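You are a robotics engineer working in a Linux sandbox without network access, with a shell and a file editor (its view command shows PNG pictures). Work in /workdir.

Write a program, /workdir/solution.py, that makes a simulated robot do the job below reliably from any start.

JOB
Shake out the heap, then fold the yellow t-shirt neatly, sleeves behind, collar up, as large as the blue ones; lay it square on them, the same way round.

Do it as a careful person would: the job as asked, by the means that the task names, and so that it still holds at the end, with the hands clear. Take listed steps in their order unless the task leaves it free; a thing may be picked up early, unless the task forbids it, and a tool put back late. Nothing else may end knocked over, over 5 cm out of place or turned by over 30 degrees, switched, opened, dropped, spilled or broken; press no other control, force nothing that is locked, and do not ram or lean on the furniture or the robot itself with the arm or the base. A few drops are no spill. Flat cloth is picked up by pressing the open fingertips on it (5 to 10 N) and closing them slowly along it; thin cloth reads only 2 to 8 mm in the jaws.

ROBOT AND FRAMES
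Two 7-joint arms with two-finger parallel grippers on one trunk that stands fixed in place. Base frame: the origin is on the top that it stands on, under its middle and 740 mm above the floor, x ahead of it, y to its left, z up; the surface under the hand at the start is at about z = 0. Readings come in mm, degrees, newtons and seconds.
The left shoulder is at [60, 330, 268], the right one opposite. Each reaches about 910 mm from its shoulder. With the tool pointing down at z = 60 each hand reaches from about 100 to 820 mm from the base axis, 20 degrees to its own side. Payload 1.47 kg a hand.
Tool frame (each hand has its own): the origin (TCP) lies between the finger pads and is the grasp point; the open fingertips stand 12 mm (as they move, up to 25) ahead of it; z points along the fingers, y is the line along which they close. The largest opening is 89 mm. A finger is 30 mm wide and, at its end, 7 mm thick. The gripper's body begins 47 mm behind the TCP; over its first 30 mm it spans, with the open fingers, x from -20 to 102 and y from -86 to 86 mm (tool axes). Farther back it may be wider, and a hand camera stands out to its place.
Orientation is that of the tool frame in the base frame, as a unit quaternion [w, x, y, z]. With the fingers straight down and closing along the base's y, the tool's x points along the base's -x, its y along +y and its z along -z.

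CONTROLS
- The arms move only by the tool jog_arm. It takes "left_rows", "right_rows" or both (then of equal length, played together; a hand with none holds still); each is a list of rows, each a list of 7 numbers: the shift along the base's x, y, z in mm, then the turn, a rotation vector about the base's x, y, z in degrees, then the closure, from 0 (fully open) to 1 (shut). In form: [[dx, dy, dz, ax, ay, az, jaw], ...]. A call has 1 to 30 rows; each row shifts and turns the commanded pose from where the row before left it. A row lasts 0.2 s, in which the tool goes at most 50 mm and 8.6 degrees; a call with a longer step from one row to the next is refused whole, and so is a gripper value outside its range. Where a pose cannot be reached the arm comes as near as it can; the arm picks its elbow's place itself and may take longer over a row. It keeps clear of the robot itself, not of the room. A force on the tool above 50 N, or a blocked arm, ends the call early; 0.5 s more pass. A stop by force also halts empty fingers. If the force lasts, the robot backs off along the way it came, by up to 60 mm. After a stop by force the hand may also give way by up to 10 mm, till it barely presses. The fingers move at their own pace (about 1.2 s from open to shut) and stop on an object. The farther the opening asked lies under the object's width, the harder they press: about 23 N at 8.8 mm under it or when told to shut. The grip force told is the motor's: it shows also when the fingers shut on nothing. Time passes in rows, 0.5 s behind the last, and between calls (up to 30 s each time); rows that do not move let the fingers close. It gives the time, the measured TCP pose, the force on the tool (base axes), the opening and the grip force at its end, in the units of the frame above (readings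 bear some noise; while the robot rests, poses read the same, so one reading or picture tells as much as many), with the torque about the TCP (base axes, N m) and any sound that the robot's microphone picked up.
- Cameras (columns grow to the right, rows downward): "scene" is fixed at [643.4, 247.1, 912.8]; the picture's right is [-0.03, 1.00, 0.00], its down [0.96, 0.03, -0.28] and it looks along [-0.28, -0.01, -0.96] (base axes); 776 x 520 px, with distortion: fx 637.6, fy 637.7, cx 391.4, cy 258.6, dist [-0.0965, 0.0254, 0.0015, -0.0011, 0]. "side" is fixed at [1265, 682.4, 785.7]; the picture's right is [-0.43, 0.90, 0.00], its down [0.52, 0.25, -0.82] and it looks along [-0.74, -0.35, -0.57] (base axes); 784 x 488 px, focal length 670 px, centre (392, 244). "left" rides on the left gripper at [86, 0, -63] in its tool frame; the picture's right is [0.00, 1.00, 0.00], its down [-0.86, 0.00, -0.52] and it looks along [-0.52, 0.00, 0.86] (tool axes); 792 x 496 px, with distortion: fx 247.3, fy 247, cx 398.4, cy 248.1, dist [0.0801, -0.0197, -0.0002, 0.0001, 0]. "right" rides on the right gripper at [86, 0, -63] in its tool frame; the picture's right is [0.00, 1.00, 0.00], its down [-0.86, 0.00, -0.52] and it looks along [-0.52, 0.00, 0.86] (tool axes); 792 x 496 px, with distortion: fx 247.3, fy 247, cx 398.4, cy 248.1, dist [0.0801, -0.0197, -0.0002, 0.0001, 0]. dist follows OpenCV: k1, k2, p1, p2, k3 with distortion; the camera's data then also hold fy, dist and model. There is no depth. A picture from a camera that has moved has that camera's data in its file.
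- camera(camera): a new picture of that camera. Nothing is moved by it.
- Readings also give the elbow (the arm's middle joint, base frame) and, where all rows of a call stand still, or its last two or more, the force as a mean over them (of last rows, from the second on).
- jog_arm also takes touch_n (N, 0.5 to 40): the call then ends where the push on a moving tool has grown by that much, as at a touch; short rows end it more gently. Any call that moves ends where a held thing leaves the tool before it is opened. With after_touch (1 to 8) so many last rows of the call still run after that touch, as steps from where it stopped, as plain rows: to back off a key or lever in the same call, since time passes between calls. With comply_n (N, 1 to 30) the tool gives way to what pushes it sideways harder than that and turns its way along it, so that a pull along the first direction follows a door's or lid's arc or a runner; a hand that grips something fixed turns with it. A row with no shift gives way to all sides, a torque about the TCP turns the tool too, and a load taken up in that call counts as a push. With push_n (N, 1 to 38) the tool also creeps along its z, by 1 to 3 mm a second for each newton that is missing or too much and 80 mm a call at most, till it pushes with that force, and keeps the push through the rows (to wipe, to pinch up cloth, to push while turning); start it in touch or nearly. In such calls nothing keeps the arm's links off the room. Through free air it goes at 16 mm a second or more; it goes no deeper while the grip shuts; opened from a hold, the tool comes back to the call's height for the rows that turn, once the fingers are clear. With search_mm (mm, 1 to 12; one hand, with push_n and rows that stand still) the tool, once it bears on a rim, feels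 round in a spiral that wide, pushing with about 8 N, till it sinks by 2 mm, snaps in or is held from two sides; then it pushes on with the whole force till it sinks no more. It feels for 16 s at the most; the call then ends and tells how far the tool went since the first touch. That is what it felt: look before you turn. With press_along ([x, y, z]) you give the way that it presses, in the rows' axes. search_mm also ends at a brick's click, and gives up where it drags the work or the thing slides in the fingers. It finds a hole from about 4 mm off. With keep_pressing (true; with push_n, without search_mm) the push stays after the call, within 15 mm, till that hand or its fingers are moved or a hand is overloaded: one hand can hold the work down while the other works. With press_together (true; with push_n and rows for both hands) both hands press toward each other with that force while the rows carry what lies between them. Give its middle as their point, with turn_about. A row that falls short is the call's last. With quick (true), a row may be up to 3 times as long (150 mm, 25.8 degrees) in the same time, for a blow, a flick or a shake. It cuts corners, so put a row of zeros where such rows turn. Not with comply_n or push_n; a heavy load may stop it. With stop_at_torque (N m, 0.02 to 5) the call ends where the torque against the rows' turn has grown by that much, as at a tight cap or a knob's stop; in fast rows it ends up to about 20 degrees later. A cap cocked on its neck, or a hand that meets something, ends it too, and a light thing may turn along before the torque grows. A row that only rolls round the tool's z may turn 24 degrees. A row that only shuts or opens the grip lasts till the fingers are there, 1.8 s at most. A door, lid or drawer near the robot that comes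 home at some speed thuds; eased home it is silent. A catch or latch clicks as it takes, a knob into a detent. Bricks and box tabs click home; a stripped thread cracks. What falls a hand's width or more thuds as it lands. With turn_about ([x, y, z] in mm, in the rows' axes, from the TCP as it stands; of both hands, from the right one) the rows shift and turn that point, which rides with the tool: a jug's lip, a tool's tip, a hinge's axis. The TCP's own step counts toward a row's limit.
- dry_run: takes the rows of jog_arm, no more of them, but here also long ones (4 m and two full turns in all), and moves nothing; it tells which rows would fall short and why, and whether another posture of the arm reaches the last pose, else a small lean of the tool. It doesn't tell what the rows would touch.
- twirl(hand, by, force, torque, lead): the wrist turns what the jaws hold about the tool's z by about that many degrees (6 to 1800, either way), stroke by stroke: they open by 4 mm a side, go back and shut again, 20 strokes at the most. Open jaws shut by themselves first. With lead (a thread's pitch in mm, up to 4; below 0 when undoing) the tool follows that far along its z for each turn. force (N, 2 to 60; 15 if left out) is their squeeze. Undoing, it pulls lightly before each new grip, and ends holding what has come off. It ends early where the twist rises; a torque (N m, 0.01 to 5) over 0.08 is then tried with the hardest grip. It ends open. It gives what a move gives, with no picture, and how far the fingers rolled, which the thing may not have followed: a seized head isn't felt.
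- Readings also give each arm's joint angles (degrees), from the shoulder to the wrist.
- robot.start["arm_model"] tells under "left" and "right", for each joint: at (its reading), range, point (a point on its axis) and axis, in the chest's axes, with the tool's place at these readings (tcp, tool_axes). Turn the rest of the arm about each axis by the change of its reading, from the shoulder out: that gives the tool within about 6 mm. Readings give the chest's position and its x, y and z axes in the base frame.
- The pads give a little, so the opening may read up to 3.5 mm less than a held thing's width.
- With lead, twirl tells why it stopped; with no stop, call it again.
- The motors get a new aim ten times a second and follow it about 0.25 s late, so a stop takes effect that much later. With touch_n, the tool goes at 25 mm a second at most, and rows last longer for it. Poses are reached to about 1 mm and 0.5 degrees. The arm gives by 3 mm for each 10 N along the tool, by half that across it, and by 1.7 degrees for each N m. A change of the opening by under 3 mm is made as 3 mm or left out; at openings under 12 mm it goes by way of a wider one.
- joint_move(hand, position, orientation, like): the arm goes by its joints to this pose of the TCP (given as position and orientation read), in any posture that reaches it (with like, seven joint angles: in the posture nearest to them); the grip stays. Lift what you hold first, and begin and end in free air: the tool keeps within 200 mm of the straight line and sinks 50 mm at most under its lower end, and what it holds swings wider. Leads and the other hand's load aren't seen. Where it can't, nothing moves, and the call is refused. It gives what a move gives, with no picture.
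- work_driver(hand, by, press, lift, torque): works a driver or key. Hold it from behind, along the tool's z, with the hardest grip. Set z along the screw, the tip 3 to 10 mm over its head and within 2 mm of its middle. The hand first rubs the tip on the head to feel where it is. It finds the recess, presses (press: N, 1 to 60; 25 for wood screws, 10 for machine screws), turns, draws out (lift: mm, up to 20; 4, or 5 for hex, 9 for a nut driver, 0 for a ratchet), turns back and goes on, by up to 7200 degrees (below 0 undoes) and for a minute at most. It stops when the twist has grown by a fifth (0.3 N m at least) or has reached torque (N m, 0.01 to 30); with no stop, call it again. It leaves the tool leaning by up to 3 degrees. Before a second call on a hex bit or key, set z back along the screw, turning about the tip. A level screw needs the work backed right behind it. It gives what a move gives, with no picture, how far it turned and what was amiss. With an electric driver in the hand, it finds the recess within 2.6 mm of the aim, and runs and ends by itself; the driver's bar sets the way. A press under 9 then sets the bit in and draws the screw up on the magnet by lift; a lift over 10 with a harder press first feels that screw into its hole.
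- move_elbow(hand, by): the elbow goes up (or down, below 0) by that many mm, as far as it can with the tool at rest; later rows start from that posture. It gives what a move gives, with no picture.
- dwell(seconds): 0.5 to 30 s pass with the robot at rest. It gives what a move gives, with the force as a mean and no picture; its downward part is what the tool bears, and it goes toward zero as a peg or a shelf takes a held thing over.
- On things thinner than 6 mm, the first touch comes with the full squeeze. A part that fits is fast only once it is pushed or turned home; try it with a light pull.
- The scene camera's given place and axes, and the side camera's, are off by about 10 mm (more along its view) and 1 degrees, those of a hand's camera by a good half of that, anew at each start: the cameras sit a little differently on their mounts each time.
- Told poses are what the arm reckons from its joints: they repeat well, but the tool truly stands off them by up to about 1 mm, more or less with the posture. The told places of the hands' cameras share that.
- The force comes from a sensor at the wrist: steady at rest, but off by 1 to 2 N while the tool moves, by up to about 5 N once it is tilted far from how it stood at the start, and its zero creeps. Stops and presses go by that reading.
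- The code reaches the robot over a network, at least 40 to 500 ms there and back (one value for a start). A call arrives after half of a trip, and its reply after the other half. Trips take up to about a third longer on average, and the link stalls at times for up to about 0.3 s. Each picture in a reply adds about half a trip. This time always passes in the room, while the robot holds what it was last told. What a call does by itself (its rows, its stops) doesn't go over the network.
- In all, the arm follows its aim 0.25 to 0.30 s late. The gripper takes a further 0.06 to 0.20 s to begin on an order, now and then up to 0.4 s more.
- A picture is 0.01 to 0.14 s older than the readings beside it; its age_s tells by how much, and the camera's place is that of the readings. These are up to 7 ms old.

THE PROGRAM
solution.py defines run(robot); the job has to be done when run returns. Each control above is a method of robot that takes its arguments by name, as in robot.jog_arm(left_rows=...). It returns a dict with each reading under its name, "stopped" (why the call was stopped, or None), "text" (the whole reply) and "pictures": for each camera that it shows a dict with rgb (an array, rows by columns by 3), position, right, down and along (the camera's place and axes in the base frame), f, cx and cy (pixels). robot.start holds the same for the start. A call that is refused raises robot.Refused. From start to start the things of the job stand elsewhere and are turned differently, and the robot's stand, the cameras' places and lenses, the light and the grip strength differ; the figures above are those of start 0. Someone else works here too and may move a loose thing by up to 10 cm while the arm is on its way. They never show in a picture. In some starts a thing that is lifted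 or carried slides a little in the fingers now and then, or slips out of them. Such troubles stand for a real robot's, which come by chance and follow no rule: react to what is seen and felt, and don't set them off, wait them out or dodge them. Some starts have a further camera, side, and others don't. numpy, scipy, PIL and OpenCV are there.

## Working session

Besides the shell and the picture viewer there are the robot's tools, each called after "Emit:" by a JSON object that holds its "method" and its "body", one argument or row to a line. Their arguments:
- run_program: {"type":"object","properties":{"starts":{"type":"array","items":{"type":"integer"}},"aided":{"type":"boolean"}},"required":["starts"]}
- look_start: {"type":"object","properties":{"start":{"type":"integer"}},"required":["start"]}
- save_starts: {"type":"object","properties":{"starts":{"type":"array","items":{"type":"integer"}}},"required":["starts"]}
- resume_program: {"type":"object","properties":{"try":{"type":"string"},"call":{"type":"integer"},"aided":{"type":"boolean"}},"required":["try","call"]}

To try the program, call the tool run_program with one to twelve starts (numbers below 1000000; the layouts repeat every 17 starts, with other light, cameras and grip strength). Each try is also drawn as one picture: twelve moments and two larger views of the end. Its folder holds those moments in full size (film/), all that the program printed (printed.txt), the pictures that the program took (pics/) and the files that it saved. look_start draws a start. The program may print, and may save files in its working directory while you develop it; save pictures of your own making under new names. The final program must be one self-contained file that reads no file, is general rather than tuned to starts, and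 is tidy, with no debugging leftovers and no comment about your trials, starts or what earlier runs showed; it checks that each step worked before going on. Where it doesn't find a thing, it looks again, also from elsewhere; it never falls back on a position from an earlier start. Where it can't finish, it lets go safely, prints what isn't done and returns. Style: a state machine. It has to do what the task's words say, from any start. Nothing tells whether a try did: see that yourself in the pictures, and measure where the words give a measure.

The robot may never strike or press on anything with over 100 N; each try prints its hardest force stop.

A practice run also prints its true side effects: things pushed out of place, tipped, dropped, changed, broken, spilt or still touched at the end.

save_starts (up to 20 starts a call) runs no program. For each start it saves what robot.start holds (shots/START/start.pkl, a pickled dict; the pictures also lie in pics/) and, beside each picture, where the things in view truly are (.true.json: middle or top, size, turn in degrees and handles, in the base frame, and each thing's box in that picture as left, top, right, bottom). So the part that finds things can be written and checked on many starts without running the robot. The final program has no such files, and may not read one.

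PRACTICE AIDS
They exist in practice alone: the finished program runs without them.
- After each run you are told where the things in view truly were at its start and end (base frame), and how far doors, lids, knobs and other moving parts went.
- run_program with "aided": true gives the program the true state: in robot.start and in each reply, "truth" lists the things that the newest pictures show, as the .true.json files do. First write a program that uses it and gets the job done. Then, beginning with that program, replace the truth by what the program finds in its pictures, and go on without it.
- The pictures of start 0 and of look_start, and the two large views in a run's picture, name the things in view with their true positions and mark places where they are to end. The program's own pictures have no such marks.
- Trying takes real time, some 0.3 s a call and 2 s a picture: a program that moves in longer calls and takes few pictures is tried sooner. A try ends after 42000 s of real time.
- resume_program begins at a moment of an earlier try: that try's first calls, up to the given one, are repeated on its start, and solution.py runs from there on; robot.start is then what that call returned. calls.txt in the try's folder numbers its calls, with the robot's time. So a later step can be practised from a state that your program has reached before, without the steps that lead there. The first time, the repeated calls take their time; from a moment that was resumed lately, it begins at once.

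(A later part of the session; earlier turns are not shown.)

View /tmp/m1.jpg

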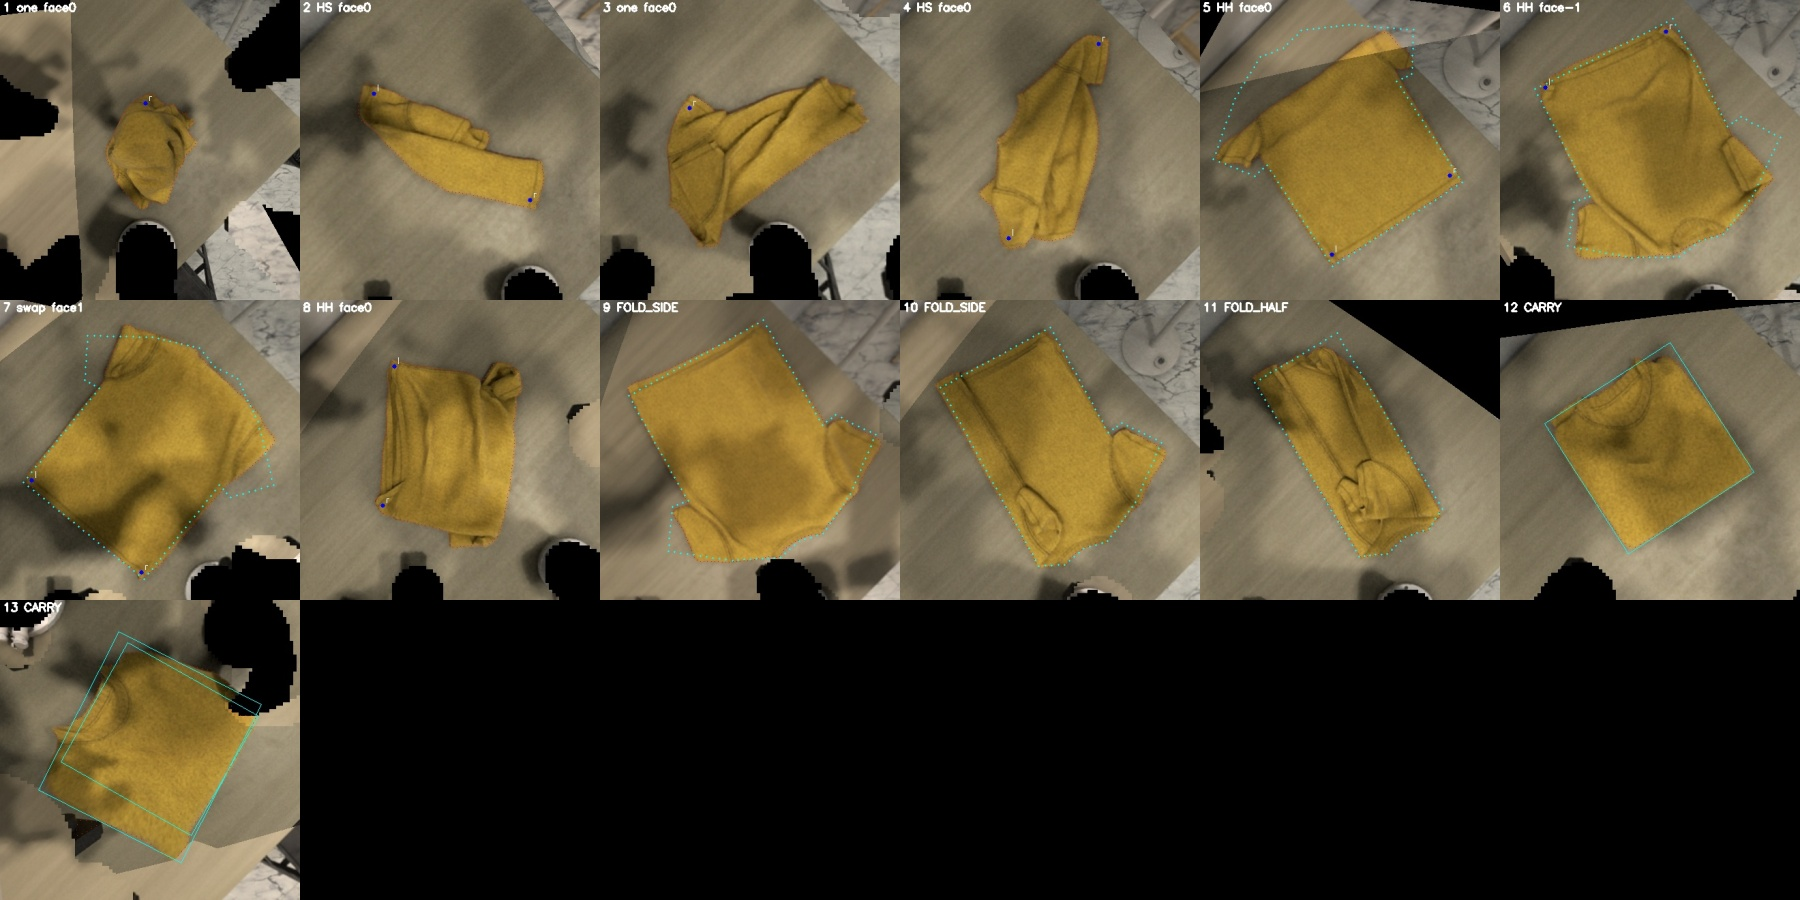

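View /tmp/m.jpg

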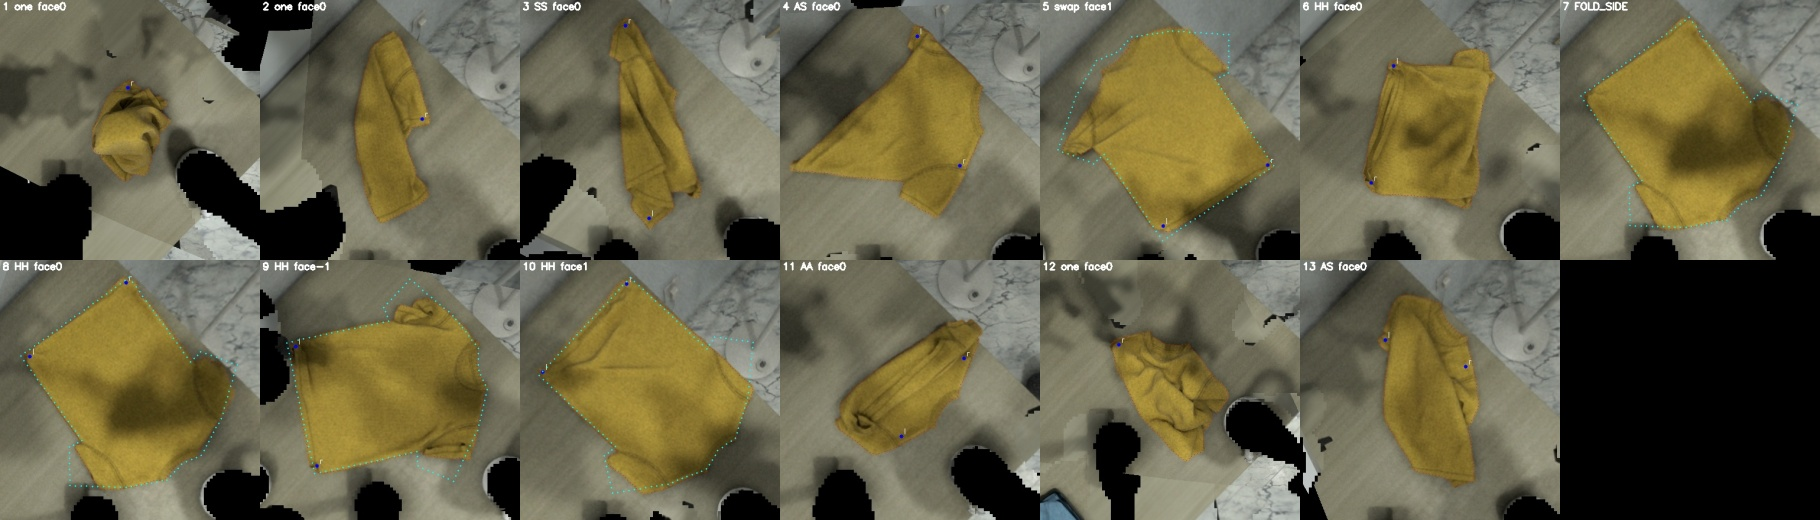

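```bash
cd /workdir; export OPENBLAS_NUM_THREADS=1; dev/f.sh 025_start36 165 | grep -v PINCH; python dev/sheet.py 8 236 'runs/025_start36/c*.jpg'; grep -a -A22 "SEE 10 area" runs/025_start38/printed.txt | cut -c1-190 | tail -16;  grep -a -A26 "SEE 11 area" runs/025_start38/printed.txt | cut -c1-190 | tail -16; grep -a -A26 "SEE 13 area" runs/025_start38/printed.txt | cut -c1-190 | tail -18
```

```text
  PILE [-209.2   95.8    0. ] 49.4 [201.4 221.1] BLUE [-211.0, 99.0, 31.0] 50.0
  SEE 1 area 33656 open 0 flat 0 face 0 [] None T 0.18 top 131.0 cross 8 clock 154
  HOLD one sure 0.05  spot [622, -117] 180 side 1 keep 0 lift 1 s0.0 r[363, -160, 8]>[607, -117, 10] 2s
  SEE 2 area 64396 open 0 flat 0 face 0 [] None T 0.36 top 44.0 cross -17 clock 597
  HOLD one sure 0.63  spot [622, -117] 180 side 1 keep 0 lift 1 s0.0 r[371, -168, 10]>[607, -117, 10] 2s
  SEE 3 area 56132 open 0 flat 0 face 0 [] None T 0.3 top 59.0 cross -4 clock 969
  HOLD HS sure 0.47  spot [537, 10] 228 side 1 keep 0 lift 1 s3.4 l[608, -96, 7]>[356, 153, 10] r[234, -146, 12]>[698, -155, 13] 9s
  SEE 4 area 146200 open 0 flat 0 face 0 [ 5.5  0.2 -0.   3.   1.3] ([695, -140], 173) T 0.77 top 35.0 cross 9 clock 1436
  HOLD AA sure 0.94  spot [558, -11] 216 side 1 keep 0 lift 1 s0.4 l[311, 54, 11]>[458, 102, 10] r[264, -219, 12]>[634, -141, 10] 5s
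  FACE contrast 0.061 [12. 10.] cross -117 call 109 frame [ 233.6 -267.1] 36.8
  SEE 5 area 149484 open 1 flat 0 face -1 [1.7 0.  1.1 0.5 1.1] ([234, -267], 37) T 0.79 top 51.0 cross -117 clock 1857
  HOLD HH sure 1.00  spot [558, -11] 216 side 1 keep 1 lift 1 s0.4 l[159, -131, 4]>[453, 108, 10] r[349, -371, 8]>[638, -147, 9] 5s
  FACE contrast 0.008 [-12. -14.] cross 131 call 134 frame [570.9 -15.1] 219.1
  SEE 6 area 168460 open 1 flat 1 face 1 [0.7 0.8 0.9 0.1 0.1] ([571, -15], 219) T 0.89 top 32.0 cross 131 clock 2276
  FOLDS {1: 106} FOLD_SIDE [571, -15] 219.1 T 0.89 top 32.0 cross 131
  TAKE 10 keys s1.5 l[137, -112, 6]>[242, -241, 13] r[469, 106, 7]>[524, 38, 15]
  FOLDS {1: 116, -1: 95} FOLD_SIDE [571, -9] 220.5 T 0.73 top 41.0 cross 93
    profile 1 107 111 114 116 117 118 119 120 119 117 118 118 116 116 116 116 115 115
  TAKE 10 keys s0.0 l[663, -132, 7]>[600, -58, 14] r[451, -370, 5]>[332, -230, 30]
  FOLDS {1: 115, -1: 94} FOLD_HALF [575, -5] 220.6 T 0.53 top 41.0 cross 44
    profile 1 103 110 113 116 118 119 121 118 118 117 117 116 115 115 115 113 113 113
    profile -1 94 92 90 89 93 94 95 95 94 95 94 94 94 93 92 93 96 98
  TAKE 10 keys s0.4 l[178, -226, 9]>[514, 57, 27] r[279, -359, 14]>[623, -53, 27]
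  LENIENT the folded shirt is not neat: collar
  PACKET at [631.2 354.5] turn -9.7 size [226.1 230.8] want [211.4 237.1] mf 656 {'size': 0.73, 'out': 0.5, 'corners': 0.56, 'collar': 1.72} own [501.5 -44.5] 39.8 p
  TAKE 14 keys s1.0 l[514, 74, 12]>[-215, 198, 64] r[623, -57, 12]>[-103, 102, 62]
  LENIENT the folded shirt is not neat: size
  PACKET at [-14.7  10.6] turn -15.3 size [276.8 249.2] want [211.4 237.1] mf 75 {'size': 3.27, 'out': 2.24, 'corners': 0.91, 'collar': 0.34} own [-213.   113.5] 34.
  TAKE 7 keys s0.3 l[-192, -18, 57]>[-183, -20, 66]
  LENIENT the folded shirt is not neat: size
  PACKET at [ 24.1 -13.3] turn -4.8 size [307.3 235.5] want [211.4 237.1] mf 81 {'size': 4.79, 'out': 2.52, 'corners': 1.17, 'collar': 0.59} own [-199.1   70.1] 44.7
  TAKE 7 keys s0.5 l[-237, 215, 55]>[-245, 227, 63]
  LENIENT the folded shirt is not neat: size
  PACKET at [-21.1   8.5] turn -0.2 size [274.4 243.2] want [211.4 237.1] mf 53 {'size': 3.15, 'out': 1.02, 'corners': 0.98, 'collar': 0.69} own [-219.2  116. ] 49.3
  TAKE 7 keys s2.1 l[-180, -17, 57]>[-176, -24, 66]
  TROUBLE 'the folded shirt is not neat: size'
  PACKET at [  7.7 -27.3] turn 6.8 size [297.7 265. ] want [211.4 237.1] mf 66 {'size': 4.31, 'out': 0.76, 'corners': 1.05, 'collar': 0.3} own [-220.6   70.1] 56.3 p
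  HOLD one sure 0.73  spot [622, -117] 180 side 1 keep 0 lift 1 s0.5 r[-388, 41, 9]>[607, -117, 12] 14s
  TROUBLE Trouble('the shirt does not lie as it was seen')
  SEE 15 area 74964 open 0 flat 0 face 0 [] None T 0.31 top 81.0 cross -5 clock 4784
  HOLD one sure 0.72  spot [622, -117] 180 side 1 keep 0 lift 1 s0.5 r[-353, 40, 24]>[607, -117, 11] 9s
  SEE 16 area 58656 open 0 flat 0 face 0 [] None T 0.31 top 63.0 cross -9 clock 5179
  HOLD one sure 0.29  spot [622, -117] 180 side 1 keep 0 lift 1 s0.0 r[263, -66, 11]>[607, -117, 9] 2s
  SEE 17 area 100576 open 0 flat 0 face 0 [] None T 0.54 top 41.0 cross 50 clock 5519
  HOLD HS sure 0.88  spot [537, 10] 228 side 1 keep 0 lift 1 s3.3 l[629, -97, 10]>[356, 153, 10] r[162, 27, 7]>[698, -155, 13] 6s
  SEE 18 area 126336 open 0 flat 0 face 0 [8.4 0.  0.1 4.5 2.4] ([481, 175], 268) T 0.67 top 34.0 cross 37 clock 5997
  HOLD AA sure 0.79  spot [558, -11] 216 side 1 keep 0 lift 1 s2.1 l[610, -233, 11]>[458, 102, 12] r[342, -235, 10]>[634, -141, 10] 7s
  TROUBLE Slip('the cloth is no longer in the jaws')
  SEE 19 area 58912 open 0 flat 0 face 0 [] None T 0.32 top 47.0 cross -5 clock 6478
  HOLD SS sure 0.33  spot [537, 10] 228 side 1 keep 0 lift 1 s4.7 l[576, -215, 11]>[356, 153, 10] r[315, -226, 8]>[698, -155, 9] 9s
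  SEE 20 area 121840 open 0 flat 0 face 0 [7.4 0.2 0.8 0.5 2.7] ([368, -269], 54) T 0.64 top 42.0 cross 59 clock 7315
  HOLD HH sure 0.97  spot [558, -11] 216 side 1 keep 0 lift 1 s1.1 l[263, -142, 9]>[453, 108, 9] r[492, -343, 8]>[638, -147, 9] 5s
  FACE contrast 0.070 [ 4. 18.] cross -135 call 434 frame [575.3  11.9] 215.4
  SEE 21 area 168472 open 1 flat 1 face -1 [ 0.7 -0.   0.6  0.3  0.1] ([575, 12], 215) T 0.89 top 31.0 cross -135 clock 7731
  HOLD swap sure 1.00 straight spot [367, 10] 252 side 1 keep -1 lift 1 s2.9 l[471, 124, 5]>[219, 43, 12] r[660, -135, 4]>[506, -51, 9] 6s
Not done: the yellow shirt does not lie folded on the pile. Stopped while shaking the shirt out: time cap.
  AIM left [ 3. -6.] 0s
199 camera right  | think 0.4 real 2/4031 t 512.8(+0.0) 
  AIM right [-3. -6.] 0s
200 jog_arm 4  | think 0.4 real 13/4044 t 515.6(+2.8)  l[415, 172, 33] w35.5 f0 r[641, -48, 32] w36.0 f0
201 jog_arm 4 push | think 0.0 real 40/4084 t 517.6(+2.0)  l[415, 156, 29] w2.7 f3 r[628, -47, 28] w3.2 f6
  PINCH l w2.7 z5 r w3.2 z3 0s
202 jog_arm 16  | think 0.0 real 69/4153 t 520.8(+3.2) stopped in row 14 (left hand): the arm was blocked; the commanded pose is now the measured one l[225, -22, 347] w2.4 f2 r[375, -266, 35
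203 jog_arm 11  | think 0.0 real 13/4166 t 521.7(+0.9) stopped in row 2 (left hand): the arm was blocked (forearm on something outside); the commanded pose is now the measured one l[226, -22
  TROUBLE Trouble('the move was stopped: stopped in row 2 (left hand): the arm was blocked (forearm on something outside); the commanded pose is now the measured one')
204 jog_arm 8  | think 0.0 real 29/4195 t 523.6(+1.9) stopped in row 6 (left hand): the arm was blocked (forearm on something outside); the commanded pose is now the measured one l[226, -22,
205 jog_arm 4  | think 0.0 real 18/4213 t 525.9(+2.3)  l[225, -22, 180] w39.6 f2 r[374, -265, 137] w40.5 f0
206 jog_arm 3  | think 0.0 real 3/4216 t 527.6(+1.7)  l[225, -22, 183] w88.7 f2 r[374, -265, 152] w88.7 f0
seeing how the yellow shirt lies
207 joint_move left  | think 0.3 real 4/4220 t 529.5(+1.9)  l[222, 39, 150] w88.7 f0 r[374, -265, 152] w88.7 f0 dq 1
208 joint_move left  | think 0.0 real 3/4223 t 531.1(+1.6)  l[277, 68, 331] w88.7 f1 r[374, -265, 152] w88.7 f0 dq 1
209 joint_move right  | think 0.0 real 4/4227 t 533.4(+2.3)  l[277, 68, 331] w88.7 f1 r[271, -126, 478] w88.7 f1 dq 1
218 jog_arm 4  | think 0.4 real 33/4299 t 548.9(+3.3)  l[138, -150, 34] w46.1 f1 r[347, -311, 38] w46.1 f4
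219 jog_arm 4 push | think 0.0 real 47/4346 t 550.8(+1.9)  l[155, -143, 28] w3.6 f1 r[354, -292, 38] w4.8 f4
  PINCH l w3.6 z3 r w4.8 z15 0s
220 jog_arm 12  | think 0.0 real 57/4402 t 553.8(+3.0)  l[116, -203, 430] w3.2 f3 r[261, -368, 445] w1.2 f1
221 jog_arm 6  | think 0.1 real 23/4426 t 555.3(+1.5) stopped in row 3 (right hand): the held thing left the tool; the commanded pose is now the measured one l[99, -188, 429] w3.2 f3 r[279, 
  STRETCH FAILED the cloth has slipped out of a hand 0s
  TROUBLE Slip('the cloth has slipped out of a hand')
222 jog_arm 10  | think 0.0 real 23/4449 t 556.7(+1.4)  l[99, -188, 284] w3.2 f4 r[280, -384, 266] w0.9 f0
223 jog_arm 4  | think 0.0 real 30/4479 t 558.8(+2.1)  l[100, -187, 286] w40.5 f6 r[279, -384, 268] w39.6 f0
224 jog_arm 3  | think 0.0 real 31/4510 t 561.0(+2.2)  l[99, -187, 290] w88.7 f3 r[279, -384, 271] w88.7 f0
seeing how the yellow shirt lies
225 joint_move left  | think 0.4 real 27/4537 t 562.6(+1.6)  l[131, -108, 233] w88.7 f1 r[279, -384, 272] w88.7 f0 dq 4
226 joint_move left  | think 0.0 real 35/4572 t 564.5(+1.9)  l[346, 124, 287] w88.7 f2 r[279, -384, 272] w88.7 f0 dq 0
227 joint_move right  | think 0.0 real 12/4584 t 567.0(+2.5)  l[346, 124, 288] w88.7 f2 r[317, -123, 446] w88.7 f0 dq 1
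228 camera right  | think 0.0 real 1/4585 t 567.0(+0.0) 
229 camera left  | think 0.0 real 1/4586 t 567.0(+0.0) 
255 camera right  | think 0.6 real 2/4924 t 615.1(+0.0) 
  AIM right [1.5 1.5] 0s
256 jog_arm 4  | think 0.3 real 13/4937 t 619.1(+4.0)  l[514, 28, 34] w46.1 f0 r[445, -180, 33] w45.6 f0
257 jog_arm 4 push | think 0.0 real 58/4995 t 621.4(+2.3)  l[513, 8, 31] w4.1 f4 r[440, -163, 28] w4.1 f1
  PINCH l w4.1 z6 r w4.1 z3 0s
258 jog_arm 15  | think 0.0 real 94/5090 t 625.0(+3.6)  l[99, -212, 437] w2.7 f2 r[228, -358, 438] w4.1 f0
259 jog_arm 12  | think 0.5 real 96/5187 t 628.9(+3.9) stopped in row 7 (left hand): the force on the tool changed by as much as was asked; the commanded pose now lies on the row's line, as 
  GO_ON key 5 strain 1183.4 (planned 3.1) dq {'l': [-2, 1, 5, 5, 7, -17, -6], 'r': [0, -3, -1, 0, 9, 5, 3]} {'l': [23, -51, 51, 128, 59, 43, -9], 'r': [25, -46, -23, 114, -11, 112, -104]}
260 jog_arm 1  | think 0.4 real 44/5231 t 630.9(+2.0)  l[56, -171, 438] w40.0 f2 r[270, -399, 438] w4.1 f0
261 jog_arm 2  | think 0.0 real 22/5254 t 632.1(+1.2)  l[21, -138, 441] w40.0 f2 r[307, -432, 439] w4.1 f0
  GO_ON key 5 strain 2.9 (planned 1183.4) dq {'l': [3, -1, -5, -4, -8, 17, 7], 'r': [0, 3, 1, -1, -9, -5, -3]} {'l': [26, -52, 45, 123, 51, 59, -3], 'r': [25, -42, -22, 113, -20, 107, -106]}
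  STRETCH span 399 1s
262 camera side  | think 0.0 real 3/5257 t 632.1(+0.0) 
263 jog_arm 21  | think 0.0 real 99/5356 t 637.2(+5.1)  l[341, 178, 34] w40.0 f1 r[621, -79, 34] w4.1 f1
264 camera side  | think 0.0 real 3/5359 t 637.2(+0.0) 
265 jog_arm 12  | think 0.0 real 56/5416 t 640.3(+3.1)  l[336, 193, 139] w88.4 f2 r[648, -74, 139] w88.7 f0
seeing how the yellow shirt lies
266 joint_move left  | think 0.4 real 7/5423 t 642.8(+2.5)  l[317, 67, 278] w88.4 f2 r[648, -74, 139] w88.7 f0 dq 1
```

View /tmp/m.jpg

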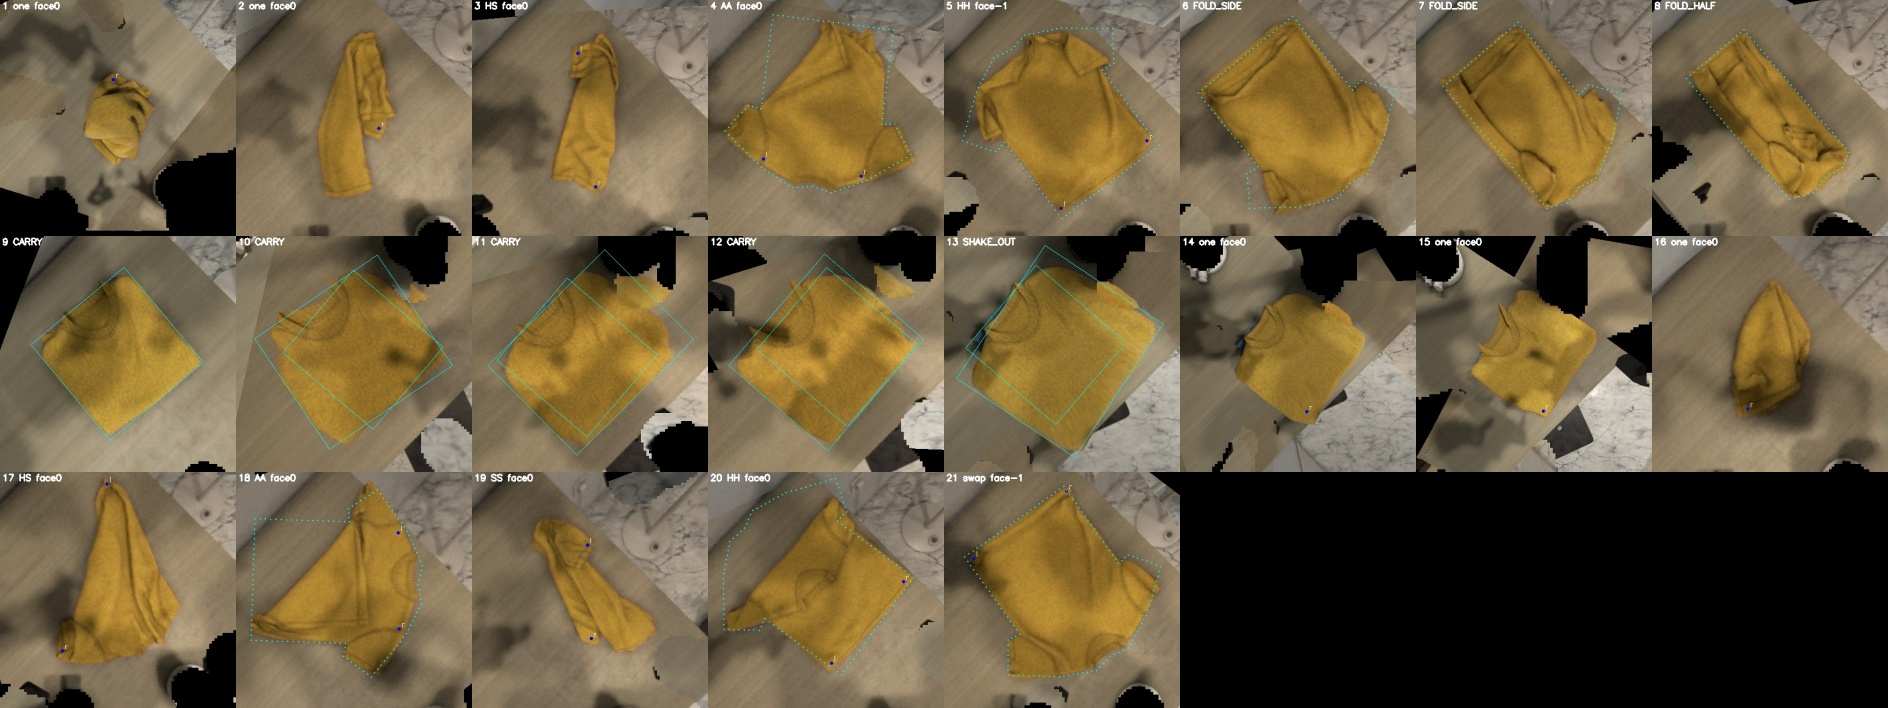

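```bash
cd /workdir; wc -l src/*.py; cat /tmp/d1.out | tail -40; ps aux | grep python | head
```

```text
   177 src/a_geom.py
   449 src/b_arm.py
   157 src/c_body.py
   332 src/d_sight.py
   409 src/e_moves.py
   499 src/f_plans.py
   165 src/g_eyes.py
   121 src/h_holds.py
   226 src/i_job.py
   155 src/z_weights.py
  2690 total
[-303.  -71.] 234.0 uv [-265.  164.] tot 66 cost 61 gaps -1 over -36 hem 64 | s1 2:3.0 | s-1 2:4.0 | half NO 3s
[-240.   -8.] 222.0 uv [-175.  164.] tot 67 cost 61 gaps -3 over -44 hem 116 | s1 NO | s-1 2:3.1 | half NO 5s
[-346.  -93.] 240.0 uv [-310.  179.] tot 67 cost 63 gaps 1 over -34 hem 51 | s1 2:8.2 | s-1 2:5.6 | half NO 8s
[-600. -220.] 294.0 uv [-580.  269.] tot 67 cost 67 gaps 24 over -76 hem 125 | s1 1:0.1/1:0.4 | s-1 2:0.6 | half NO 3s
[-282.  -29.] 234.0 uv [-220.  179.] tot 67 cost 66 gaps 10 over -69 hem 105 | s1 NO | s-1 2:0.8 | half NO 9s
[-462. -209.] 258.0 uv [-475.  179.] tot 67 cost 66 gaps 11 over -24 hem 49 | s1 2:0.7 | s-1 2:0.2 | half NO 3s
[-547. -103.] 282.0 uv [-460.  314.] tot 67 cost 67 gaps 22 over -105 hem 49 | s1 1:1.9/1:0.0 | s-1 2:0.6 | half NO 2s
[-250. -740.] 132.0 uv [-700. -346.] tot 67 cost 67 gaps 19 over -58 hem 34 | s1 1:0.0/1:0.0 | s-1 1:0.0/1:0.3 | half NO 1s
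[-431. -156.] 258.0 uv [-415.  194.] tot 67 cost 61 gaps -5 over -40 hem 69 | s1 2:3.5 | s-1 2:0.2 | half NO 2s
[-611. -146.] 294.0 uv [-535.  329.] tot 67 cost 67 gaps 19 over -83 hem 65 | s1 1:0.5/1:0.0 | s-1 2:0.6 | half NO 3s
[-282. -708.] 132.0 uv [-700. -301.] tot 68 cost 68 gaps 21 over -37 hem 65 | s1 1:0.0/1:0.1 | s-1 1:0.0/1:0.2 | half NO 2s
[ 121. -199.] 54.0 uv [ -55. -226.] tot 68 cost 42 gaps -13 over -56 hem -6 | s1 2:0.4 | s-1 1:1.1/1:3.7 | half 3.5 packet [ 189. -104.] 234 5s
[-462. -103.] 264.0 uv [-400.  254.] tot 68 cost 67 gaps 9 over -52 hem 69 | s1 1:9.2/1:0.2 | s-1 2:0.6 | half NO 2s
[-441. -188.] 252.0 uv [-445.  179.] tot 68 cost 67 gaps 10 over -25 hem 43 | s1 2:2.8 | s-1 2:0.4 | half NO 1s
[ 100. -199.] 42.0 uv [ -70. -211.] tot 68 cost 41 gaps -26 over -114 hem 5 | s1 2:0.3 | s-1 NO | half 3.0 packet [ 186. -121.] 222 7s
[-197.  -93.] 204.0 uv [-205.   74.] tot 68 cost 64 gaps -0 over -34 hem 43 | s1 NO | s-1 2:1.6 | half 2.4 packet [-303. -140.] 24 6s
[-537. -241.] 30.0 uv [-550.  209.] tot 68 cost 68 gaps 27 over -31 hem 78 | s1 1:0.0/1:0.5 | s-1 NO | half 3.1 packet [-435. -183.] 209 7s
[-558. -156.] 276.0 uv [-505.  284.] tot 68 cost 68 gaps 35 over -18 hem 65 | s1 1:2.0/1:0.0 | s-1 2:0.6 | half NO 1s
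[ 89. 236.] 312.0 uv [230. 104.] tot 68 cost 63 gaps -4 over -54 hem 31 | s1 2:9.0 | s-1 2:0.7 | half 3.2 packet [167. 149.] 132 8s
[-526. -252.] 282.0 uv [-550.  194.] tot 68 cost 68 gaps 14 over -22 hem 105 | s1 1:0.0/1:0.2 | s-1 2:0.1 | half NO 2s
[-314. -103.] 228.0 uv [-295.  149.] tot 69 cost 65 gaps 6 over -29 hem 15 | s1 2:3.7 | s-1 1:0.3/1:0.3 | half NO 8s
[-569. -231.] 282.0 uv [-565.  239.] tot 69 cost 69 gaps 33 over -7 hem 124 | s1 1:0.0/1:0.2 | s-1 2:0.3 | half NO 2s
[-452. -199.] 264.0 uv [-460.  179.] tot 69 cost 62 gaps -6 over -41 hem 60 | s1 2:0.1 | s-1 2:0.1 | half NO 5s
[ 216. -188.] 90.0 uv [  20. -286.] tot 69 cost 35 gaps -10 over -30 hem -15 | s1 2:0.4 | s-1 1:1.5/1:2.7 | half NO 16s
[-590. -294.] 36.0 uv [-625.  209.] tot 69 cost 69 gaps 25 over -51 hem 75 | s1 1:0.1/1:0.7 | s-1 NO | half NO 6s
[-314. -676.] 132.0 uv [-700. -256.] tot 69 cost 69 gaps 23 over -12 hem 20 | s1 1:0.0/1:0.9 | s-1 1:0.0/1:0.2 | half NO 2s
[-409. -135.] 252.0 uv [-385.  194.] tot 69 cost 66 gaps 1 over -34 hem 63 | s1 1:0.4/1:0.1 | s-1 2:0.1 | half NO 3s
[-632. -252.] 18.0 uv [-625.  269.] tot 69 cost 68 gaps 9 over -96 hem 34 | s1 1:0.0/1:0.8 | s-1 NO | half 4.1 packet [-521. -216.] 197 9s
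[-452. -538.] 102.0 uv [-700.  -61.] tot 69 cost 66 gaps 3 over -32 hem 26 | s1 2:0.6 | s-1 1:0.0/1:0.5 | half NO 3s
[-282. -687.] 138.0 uv [-685. -286.] tot 69 cost 69 gaps 18 over -17 hem 32 | s1 1:0.0/1:0.3 | s-1 1:0.0/1:0.8 | half NO 2s
[-579. -220.] 24.0 uv [-565.  254.] tot 69 cost 69 gaps 27 over -53 hem 41 | s1 1:0.0/1:1.4 | s-1 NO | half 2.6 packet [-473. -173.] 204 5s
[-611. -167.] 288.0 uv [-550.  314.] tot 70 cost 70 gaps 36 over -59 hem 64 | s1 1:0.4/1:0.0 | s-1 2:0.6 | half NO 1s
[-240.   -8.] 234.0 uv [-175.  164.] tot 70 cost 63 gaps -5 over -100 hem 104 | s1 2:9.7 | s-1 2:6.6 | half NO 6s
[-484.  -82.] 270.0 uv [-400.  284.] tot 70 cost 69 gaps 15 over -80 hem 51 | s1 NO | s-1 2:0.6 | half NO 2s
[ 238. -167.] 96.0 uv [  50. -286.] tot 70 cost 52 gaps -7 over -48 hem -1 | s1 2:0.4 | s-1 1:1.0/1:1.9 | half NO 13s
[-314. -676.] 126.0 uv [-700. -256.] tot 70 cost 68 gaps 5 over -30 hem 37 | s1 1:0.0/1:0.1 | s-1 1:0.0/1:0.0 | half NO 2s
[-505. -231.] 276.0 uv [-520.  194.] tot 70 cost 69 gaps 9 over -26 hem 94 | s1 1:0.0/1:0.0 | s-1 2:0.0 | half NO 1s
[-378. -124.] 246.0 uv [-355.  179.] tot 70 cost 64 gaps -4 over -39 hem 44 | s1 1:0.8/1:0.2 | s-1 2:2.1 | half NO 3s
[-611. -273.] 306.0 uv [-625.  239.] tot 70 cost 69 gaps 8 over -99 hem 188 | s1 1:0.0/1:0.2 | s-1 2:0.7 | half NO 1s
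[121. 247.] 300.0 uv [260.  89.] tot 70 cost 59 gaps -6 over -6 hem 9 | s1 1:2.9/1:0.2 | s-1 2:0.4 | half 2.6 packet [179. 145.] 119 10s
agent    10449  0.0  0.0   4320  2692 ?        S    21:07   0:00 grep python
```

```bash
cd /workdir; cat src/i_job.py
```

```text
# ---------------------------------------------------------------- the job

MOST_HANDLINGS, MOST_STEPS = 40, 150
ON_PILE = 16.5          # how far an edge of the folded shirt may end from the pile's
ALL_LAYERS = 2.2        # the least that the jaws read on both layers of an edge


class State(Enum):
    FIND_PILE = "finding the pile of blue shirts"
    INSPECT = "seeing how the yellow shirt lies"
    SHAKE_OUT = "shaking the shirt out"
    FOLD_SIDE = "folding a side in"
    CHECK_SIDES = "checking the folded sides"
    FOLD_HALF = "folding the shirt in half"
    CHECK_PACKET = "checking the folded shirt"
    CARRY = "bringing the folded shirt onto the pile"
    DONE = "done"


# Where the job goes on after a trouble; a state that is not named here is tried again.
AFTER_TROUBLE = {State.SHAKE_OUT: State.INSPECT, State.FOLD_SIDE: State.CHECK_SIDES,
                 State.FOLD_HALF: State.CHECK_SIDES, State.CARRY: State.CHECK_PACKET}


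class Job:
    """The state machine. Each state's method gives the next state; each handling is followed by a look."""

    def __init__(self, robot):
        self.body = Body(robot)
        views = [View(picture) for camera, picture in robot.start["pictures"].items() if camera != "side"]
        self.room = find_room(views, [arm.base for arm in self.body.arms.values()])
        self.handler = Handler(self.body, self.room)
        self.eyes, self.shaker = Eyes(self.handler), Shaker(self.handler)
        self.handlings, self.just_missed = 0, False
        self.size = self.planned_for = self.folder = self.carrier = self.spots = None
        self.expected = self.outline = self.views = self.spread = None      # where the shirt should be; what was seen
        self.frame = self.folds = self.side = self.tries = None             # folds and tries are kept for each side
        self.packet, self.moves = None, 0

    def run(self):
        state = State.FIND_PILE
        try:
            for _ in range(MOST_STEPS):
                print(state.value)
                if state is State.DONE:
                    return
                state = self.step(state)
            raise Unfinished("too many steps have failed")
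        except Unfinished as reason:
            self.let_go_safely()
            print(f"Not done: the yellow shirt does not lie folded on the pile. Stopped while {state.value}: {reason}.")

    def step(self, state):
        try:
            return getattr(self, state.name.lower())()
        except NoWay as trouble:
            return State.INSPECT if state is State.SHAKE_OUT else self.start_over(trouble)
        except (Trouble, self.body.robot.Refused, ValueError, IndexError) as trouble:
            self.report(trouble)
            self.let_go_safely()
            return AFTER_TROUBLE.get(state, state)

    # ---- what the states share

    def report(self, trouble):
        print(f"  {trouble}")

    def let_go_safely(self):
        for _ in range(3):
            with contextlib.suppress(Trouble, self.body.robot.Refused):
                return self.handler.let_go_anywhere()

    def start_over(self, reason):
        self.report(reason)
        if self.folds is not None:
            self.spread, self.folds, self.shaker.hem = Spread(self.outline, 0), None, None
        return State.SHAKE_OUT

    def plan_ahead(self):
        """Work out the spots for folding, anew if the pile has moved."""
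        if self.planned_for is None or norm(self.planned_for.corners() - self.room.pile.corners()).max() > 25:
            self.planned_for = self.room.pile
            self.spots = Spots(self.handler, self.folder, self.carrier)

    def see(self, height, views=None):
        self.outline, self.views = self.eyes.shirt(self.expected, height, views)
        self.expected = self.outline.points

    def take(self, course, height, keys, least=ALL_LAYERS):
        """Go to the course's grips, correct so many of its keys by a look from there, and pinch the cloth."""
        if self.handlings >= MOST_HANDLINGS:
            raise Unfinished(f"the shirt has been handled {MOST_HANDLINGS} times")
        self.handler.approach(course)
        shifts = {hand: self.eyes.aim(hand, grip, self.outline, height) for hand, grip in course.grips.items()}
        course.correct(shifts, keys)
        self.handlings += 1
        self.handler.pinch(course)
        held = self.handler.holding() if self.just_missed else self.handler.holding(least)
        empty = [grip.middle for hand, grip in course.grips.items() if hand not in held]
        self.just_missed, self.shaker.missed = bool(empty), self.shaker.missed + empty if empty else []
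        if empty:
            raise Trouble("the jaws have not caught the cloth")

    def lay_down(self, course, speed, lifted=False):
        """What has been lifted stops swinging before it is set down."""
        stages = np.arange(2, course.count - 2)
        for part in (stages[:-4], stages[-4:]) if lifted else (stages,):
            self.handler.carry(course, part, speed, homeward=lifted and part[0] == 2)
        self.handler.let_go(course)

    # ---- the states

    def find_pile(self):
        self.expected = self.eyes.search(yellowness, 5000, "the yellow shirt")
        self.eyes.find_pile()
        self.size = self.room.pile.size + ROUNDING
        self.folder, self.carrier = Folder(self.handler, self.size), Carrier(self.handler, self.size)
        return State.INSPECT

    def inspect(self):
        self.folds = None
        self.see(4)
        self.spread = spread = Spread(self.outline, 1 + 0.04 * len(self.shaker.used))
        if spread.open:
            spread.face = self.eyes.face(spread.frame)
        if self.shaker.used and self.room.pile.outside(self.outline.rim).min() < 110:
            self.eyes.follow_pile()
        self.plan_ahead()
        if not (self.shaker.used and spread.flat and spread.face > 0):
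            return State.SHAKE_OUT
        self.spots.rehearse(spread.frame)
        self.frame, self.folds, self.tries, self.moves = spread.frame, {}, {1: 0, -1: 0}, 0
        return self.next_fold()

    def shake_out(self):
        choice, laying, course = self.shaker.plan(self.outline, self.spread, self.spots)
        self.take(course, 4, 2 * self.spread.open, 1.0)
        self.shaker.note(choice, laying, course.grips, self.spread.area)
        self.expected = laying.footprint()
        self.handler.carry(course, [1.18, 2, 3, 4], [130, 300, 420, 420])
        self.handler.check_course(course, 4)
        stages = {6: 300, 7: 300, 8: 300, 9: 300}.items()
        if not choice.straight or not self.spread.open:
            if len(course.hands) == 2:
                self.handler.stretch(course, 5)
            stages = [(5, 240), *[(5.45, 600), (5, 600)] * 2, *stages]
        self.handler.carry(course, *zip(*stages))
        self.handler.let_go(course)
        return State.INSPECT

    def next_fold(self):
        """Choose the next fold from the outline: a side that sticks out, else the one in half."""
        for side in [*self.folds, *(side for side in (1, -1) if side not in self.folds)]:
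            outs = side_profile(self.outline, self.frame, side)[1]
            line = self.folds.get(side, self.size[0] - self.folds.get(-side, self.size[0] / 2))
            edge = min(np.percentile(outs, 45), line + 20)
            if side in self.folds and np.sort(outs[3:-3])[2] < line - 32:
                return self.start_over("a side is folded in too far")
            if (outs < edge + 16).all():
                self.folds[side] = edge
                continue
            if self.tries[side] >= 5:
                return self.start_over("a side does not stay folded")
            self.side, self.folds[side] = side, line
            return State.FOLD_SIDE
        right, left = self.folds[1], self.folds[-1]
        if abs(right + left - self.size[0]) > 20 or abs(right - left) > 46:
            return self.start_over("the sides are not folded evenly to the pile's width")
        return State.FOLD_HALF

    def fold_side(self):
        courses = self.folder.side(self.outline, self.frame, self.side, self.folds[self.side], len(self.folds) == 2)
        course = courses[self.tries[self.side] % len(courses)]
        self.take(course, 5, course.count)
        self.tries[self.side] += 1
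        self.expected = self.frame.at(pattern(self.folds))
        self.lay_down(course, 200)
        return State.CHECK_SIDES

    def check_sides(self):
        self.see(6)
        moved = Frame(self.outline.centre - 0.52 * LENGTH * self.frame.up, self.frame.angle)
        points = pattern(self.folds)
        points = points[(points[:, 0] * self.side < 70) & (np.abs(points[:, 0]) < HEM[0] + 5)]
        self.frame = frame = fit_pattern(self.outline, points, [self.frame, moved])
        ends = frame.at([(out, up) for out in (-54, 0, 54) for up in (0, NAPE[1] + abs(out) / 5)])
        if np.abs(self.outline.inside(ends)).max() > 30:
            return State.INSPECT
        return self.next_fold()

    def fold_half(self):
        course, self.packet = self.folder.half(self.outline, self.frame)
        self.take(course, 8, course.count)
        self.expected = ring(self.packet.origin, 190)
        self.lay_down(course, 240)
        return State.CHECK_PACKET

    def check_packet(self):
        views = self.eyes.follow_pile()
        if norm(self.packet.origin - self.room.pile.origin) > 130:
            views = self.eyes.overhead(self.packet.origin)[1]
        self.see(PACKET_HEIGHT, views)
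        self.packet = self.outline.box().facing(self.packet.angle)
        misfit, height = self.carrier.misfit(self.packet), self.room.ground(self.packet.origin) + PACKET_HEIGHT
        flaws = packet_flaws(self.outline, self.views, self.packet, self.size, height)
        draped = self.moves and misfit > 30
        if max(flaws.values()) > (2.5 if draped else 1 + 0.01 * self.handlings):
            self.plan_ahead()
            return self.start_over(f"the folded shirt is not neat: {max(flaws, key=flaws.get)}")
        if misfit < ON_PILE + min(self.moves, 5):
            return State.DONE
        return State.CARRY if self.moves < 8 else self.start_over("the folded shirt does not come to lie on the pile")

    def carry(self):
        move = self.carrier.plan(self.outline, self.packet)
        self.moves += 1
        self.take(move.course, PACKET_HEIGHT, 3)
        self.lay_down(move.course, 260 if move.lifted else 150, move.lifted)
        self.packet, self.expected = move.goal, ring(move.goal.origin, 190)
        return State.CHECK_PACKET


def run(robot):
    Job(robot).run()
```

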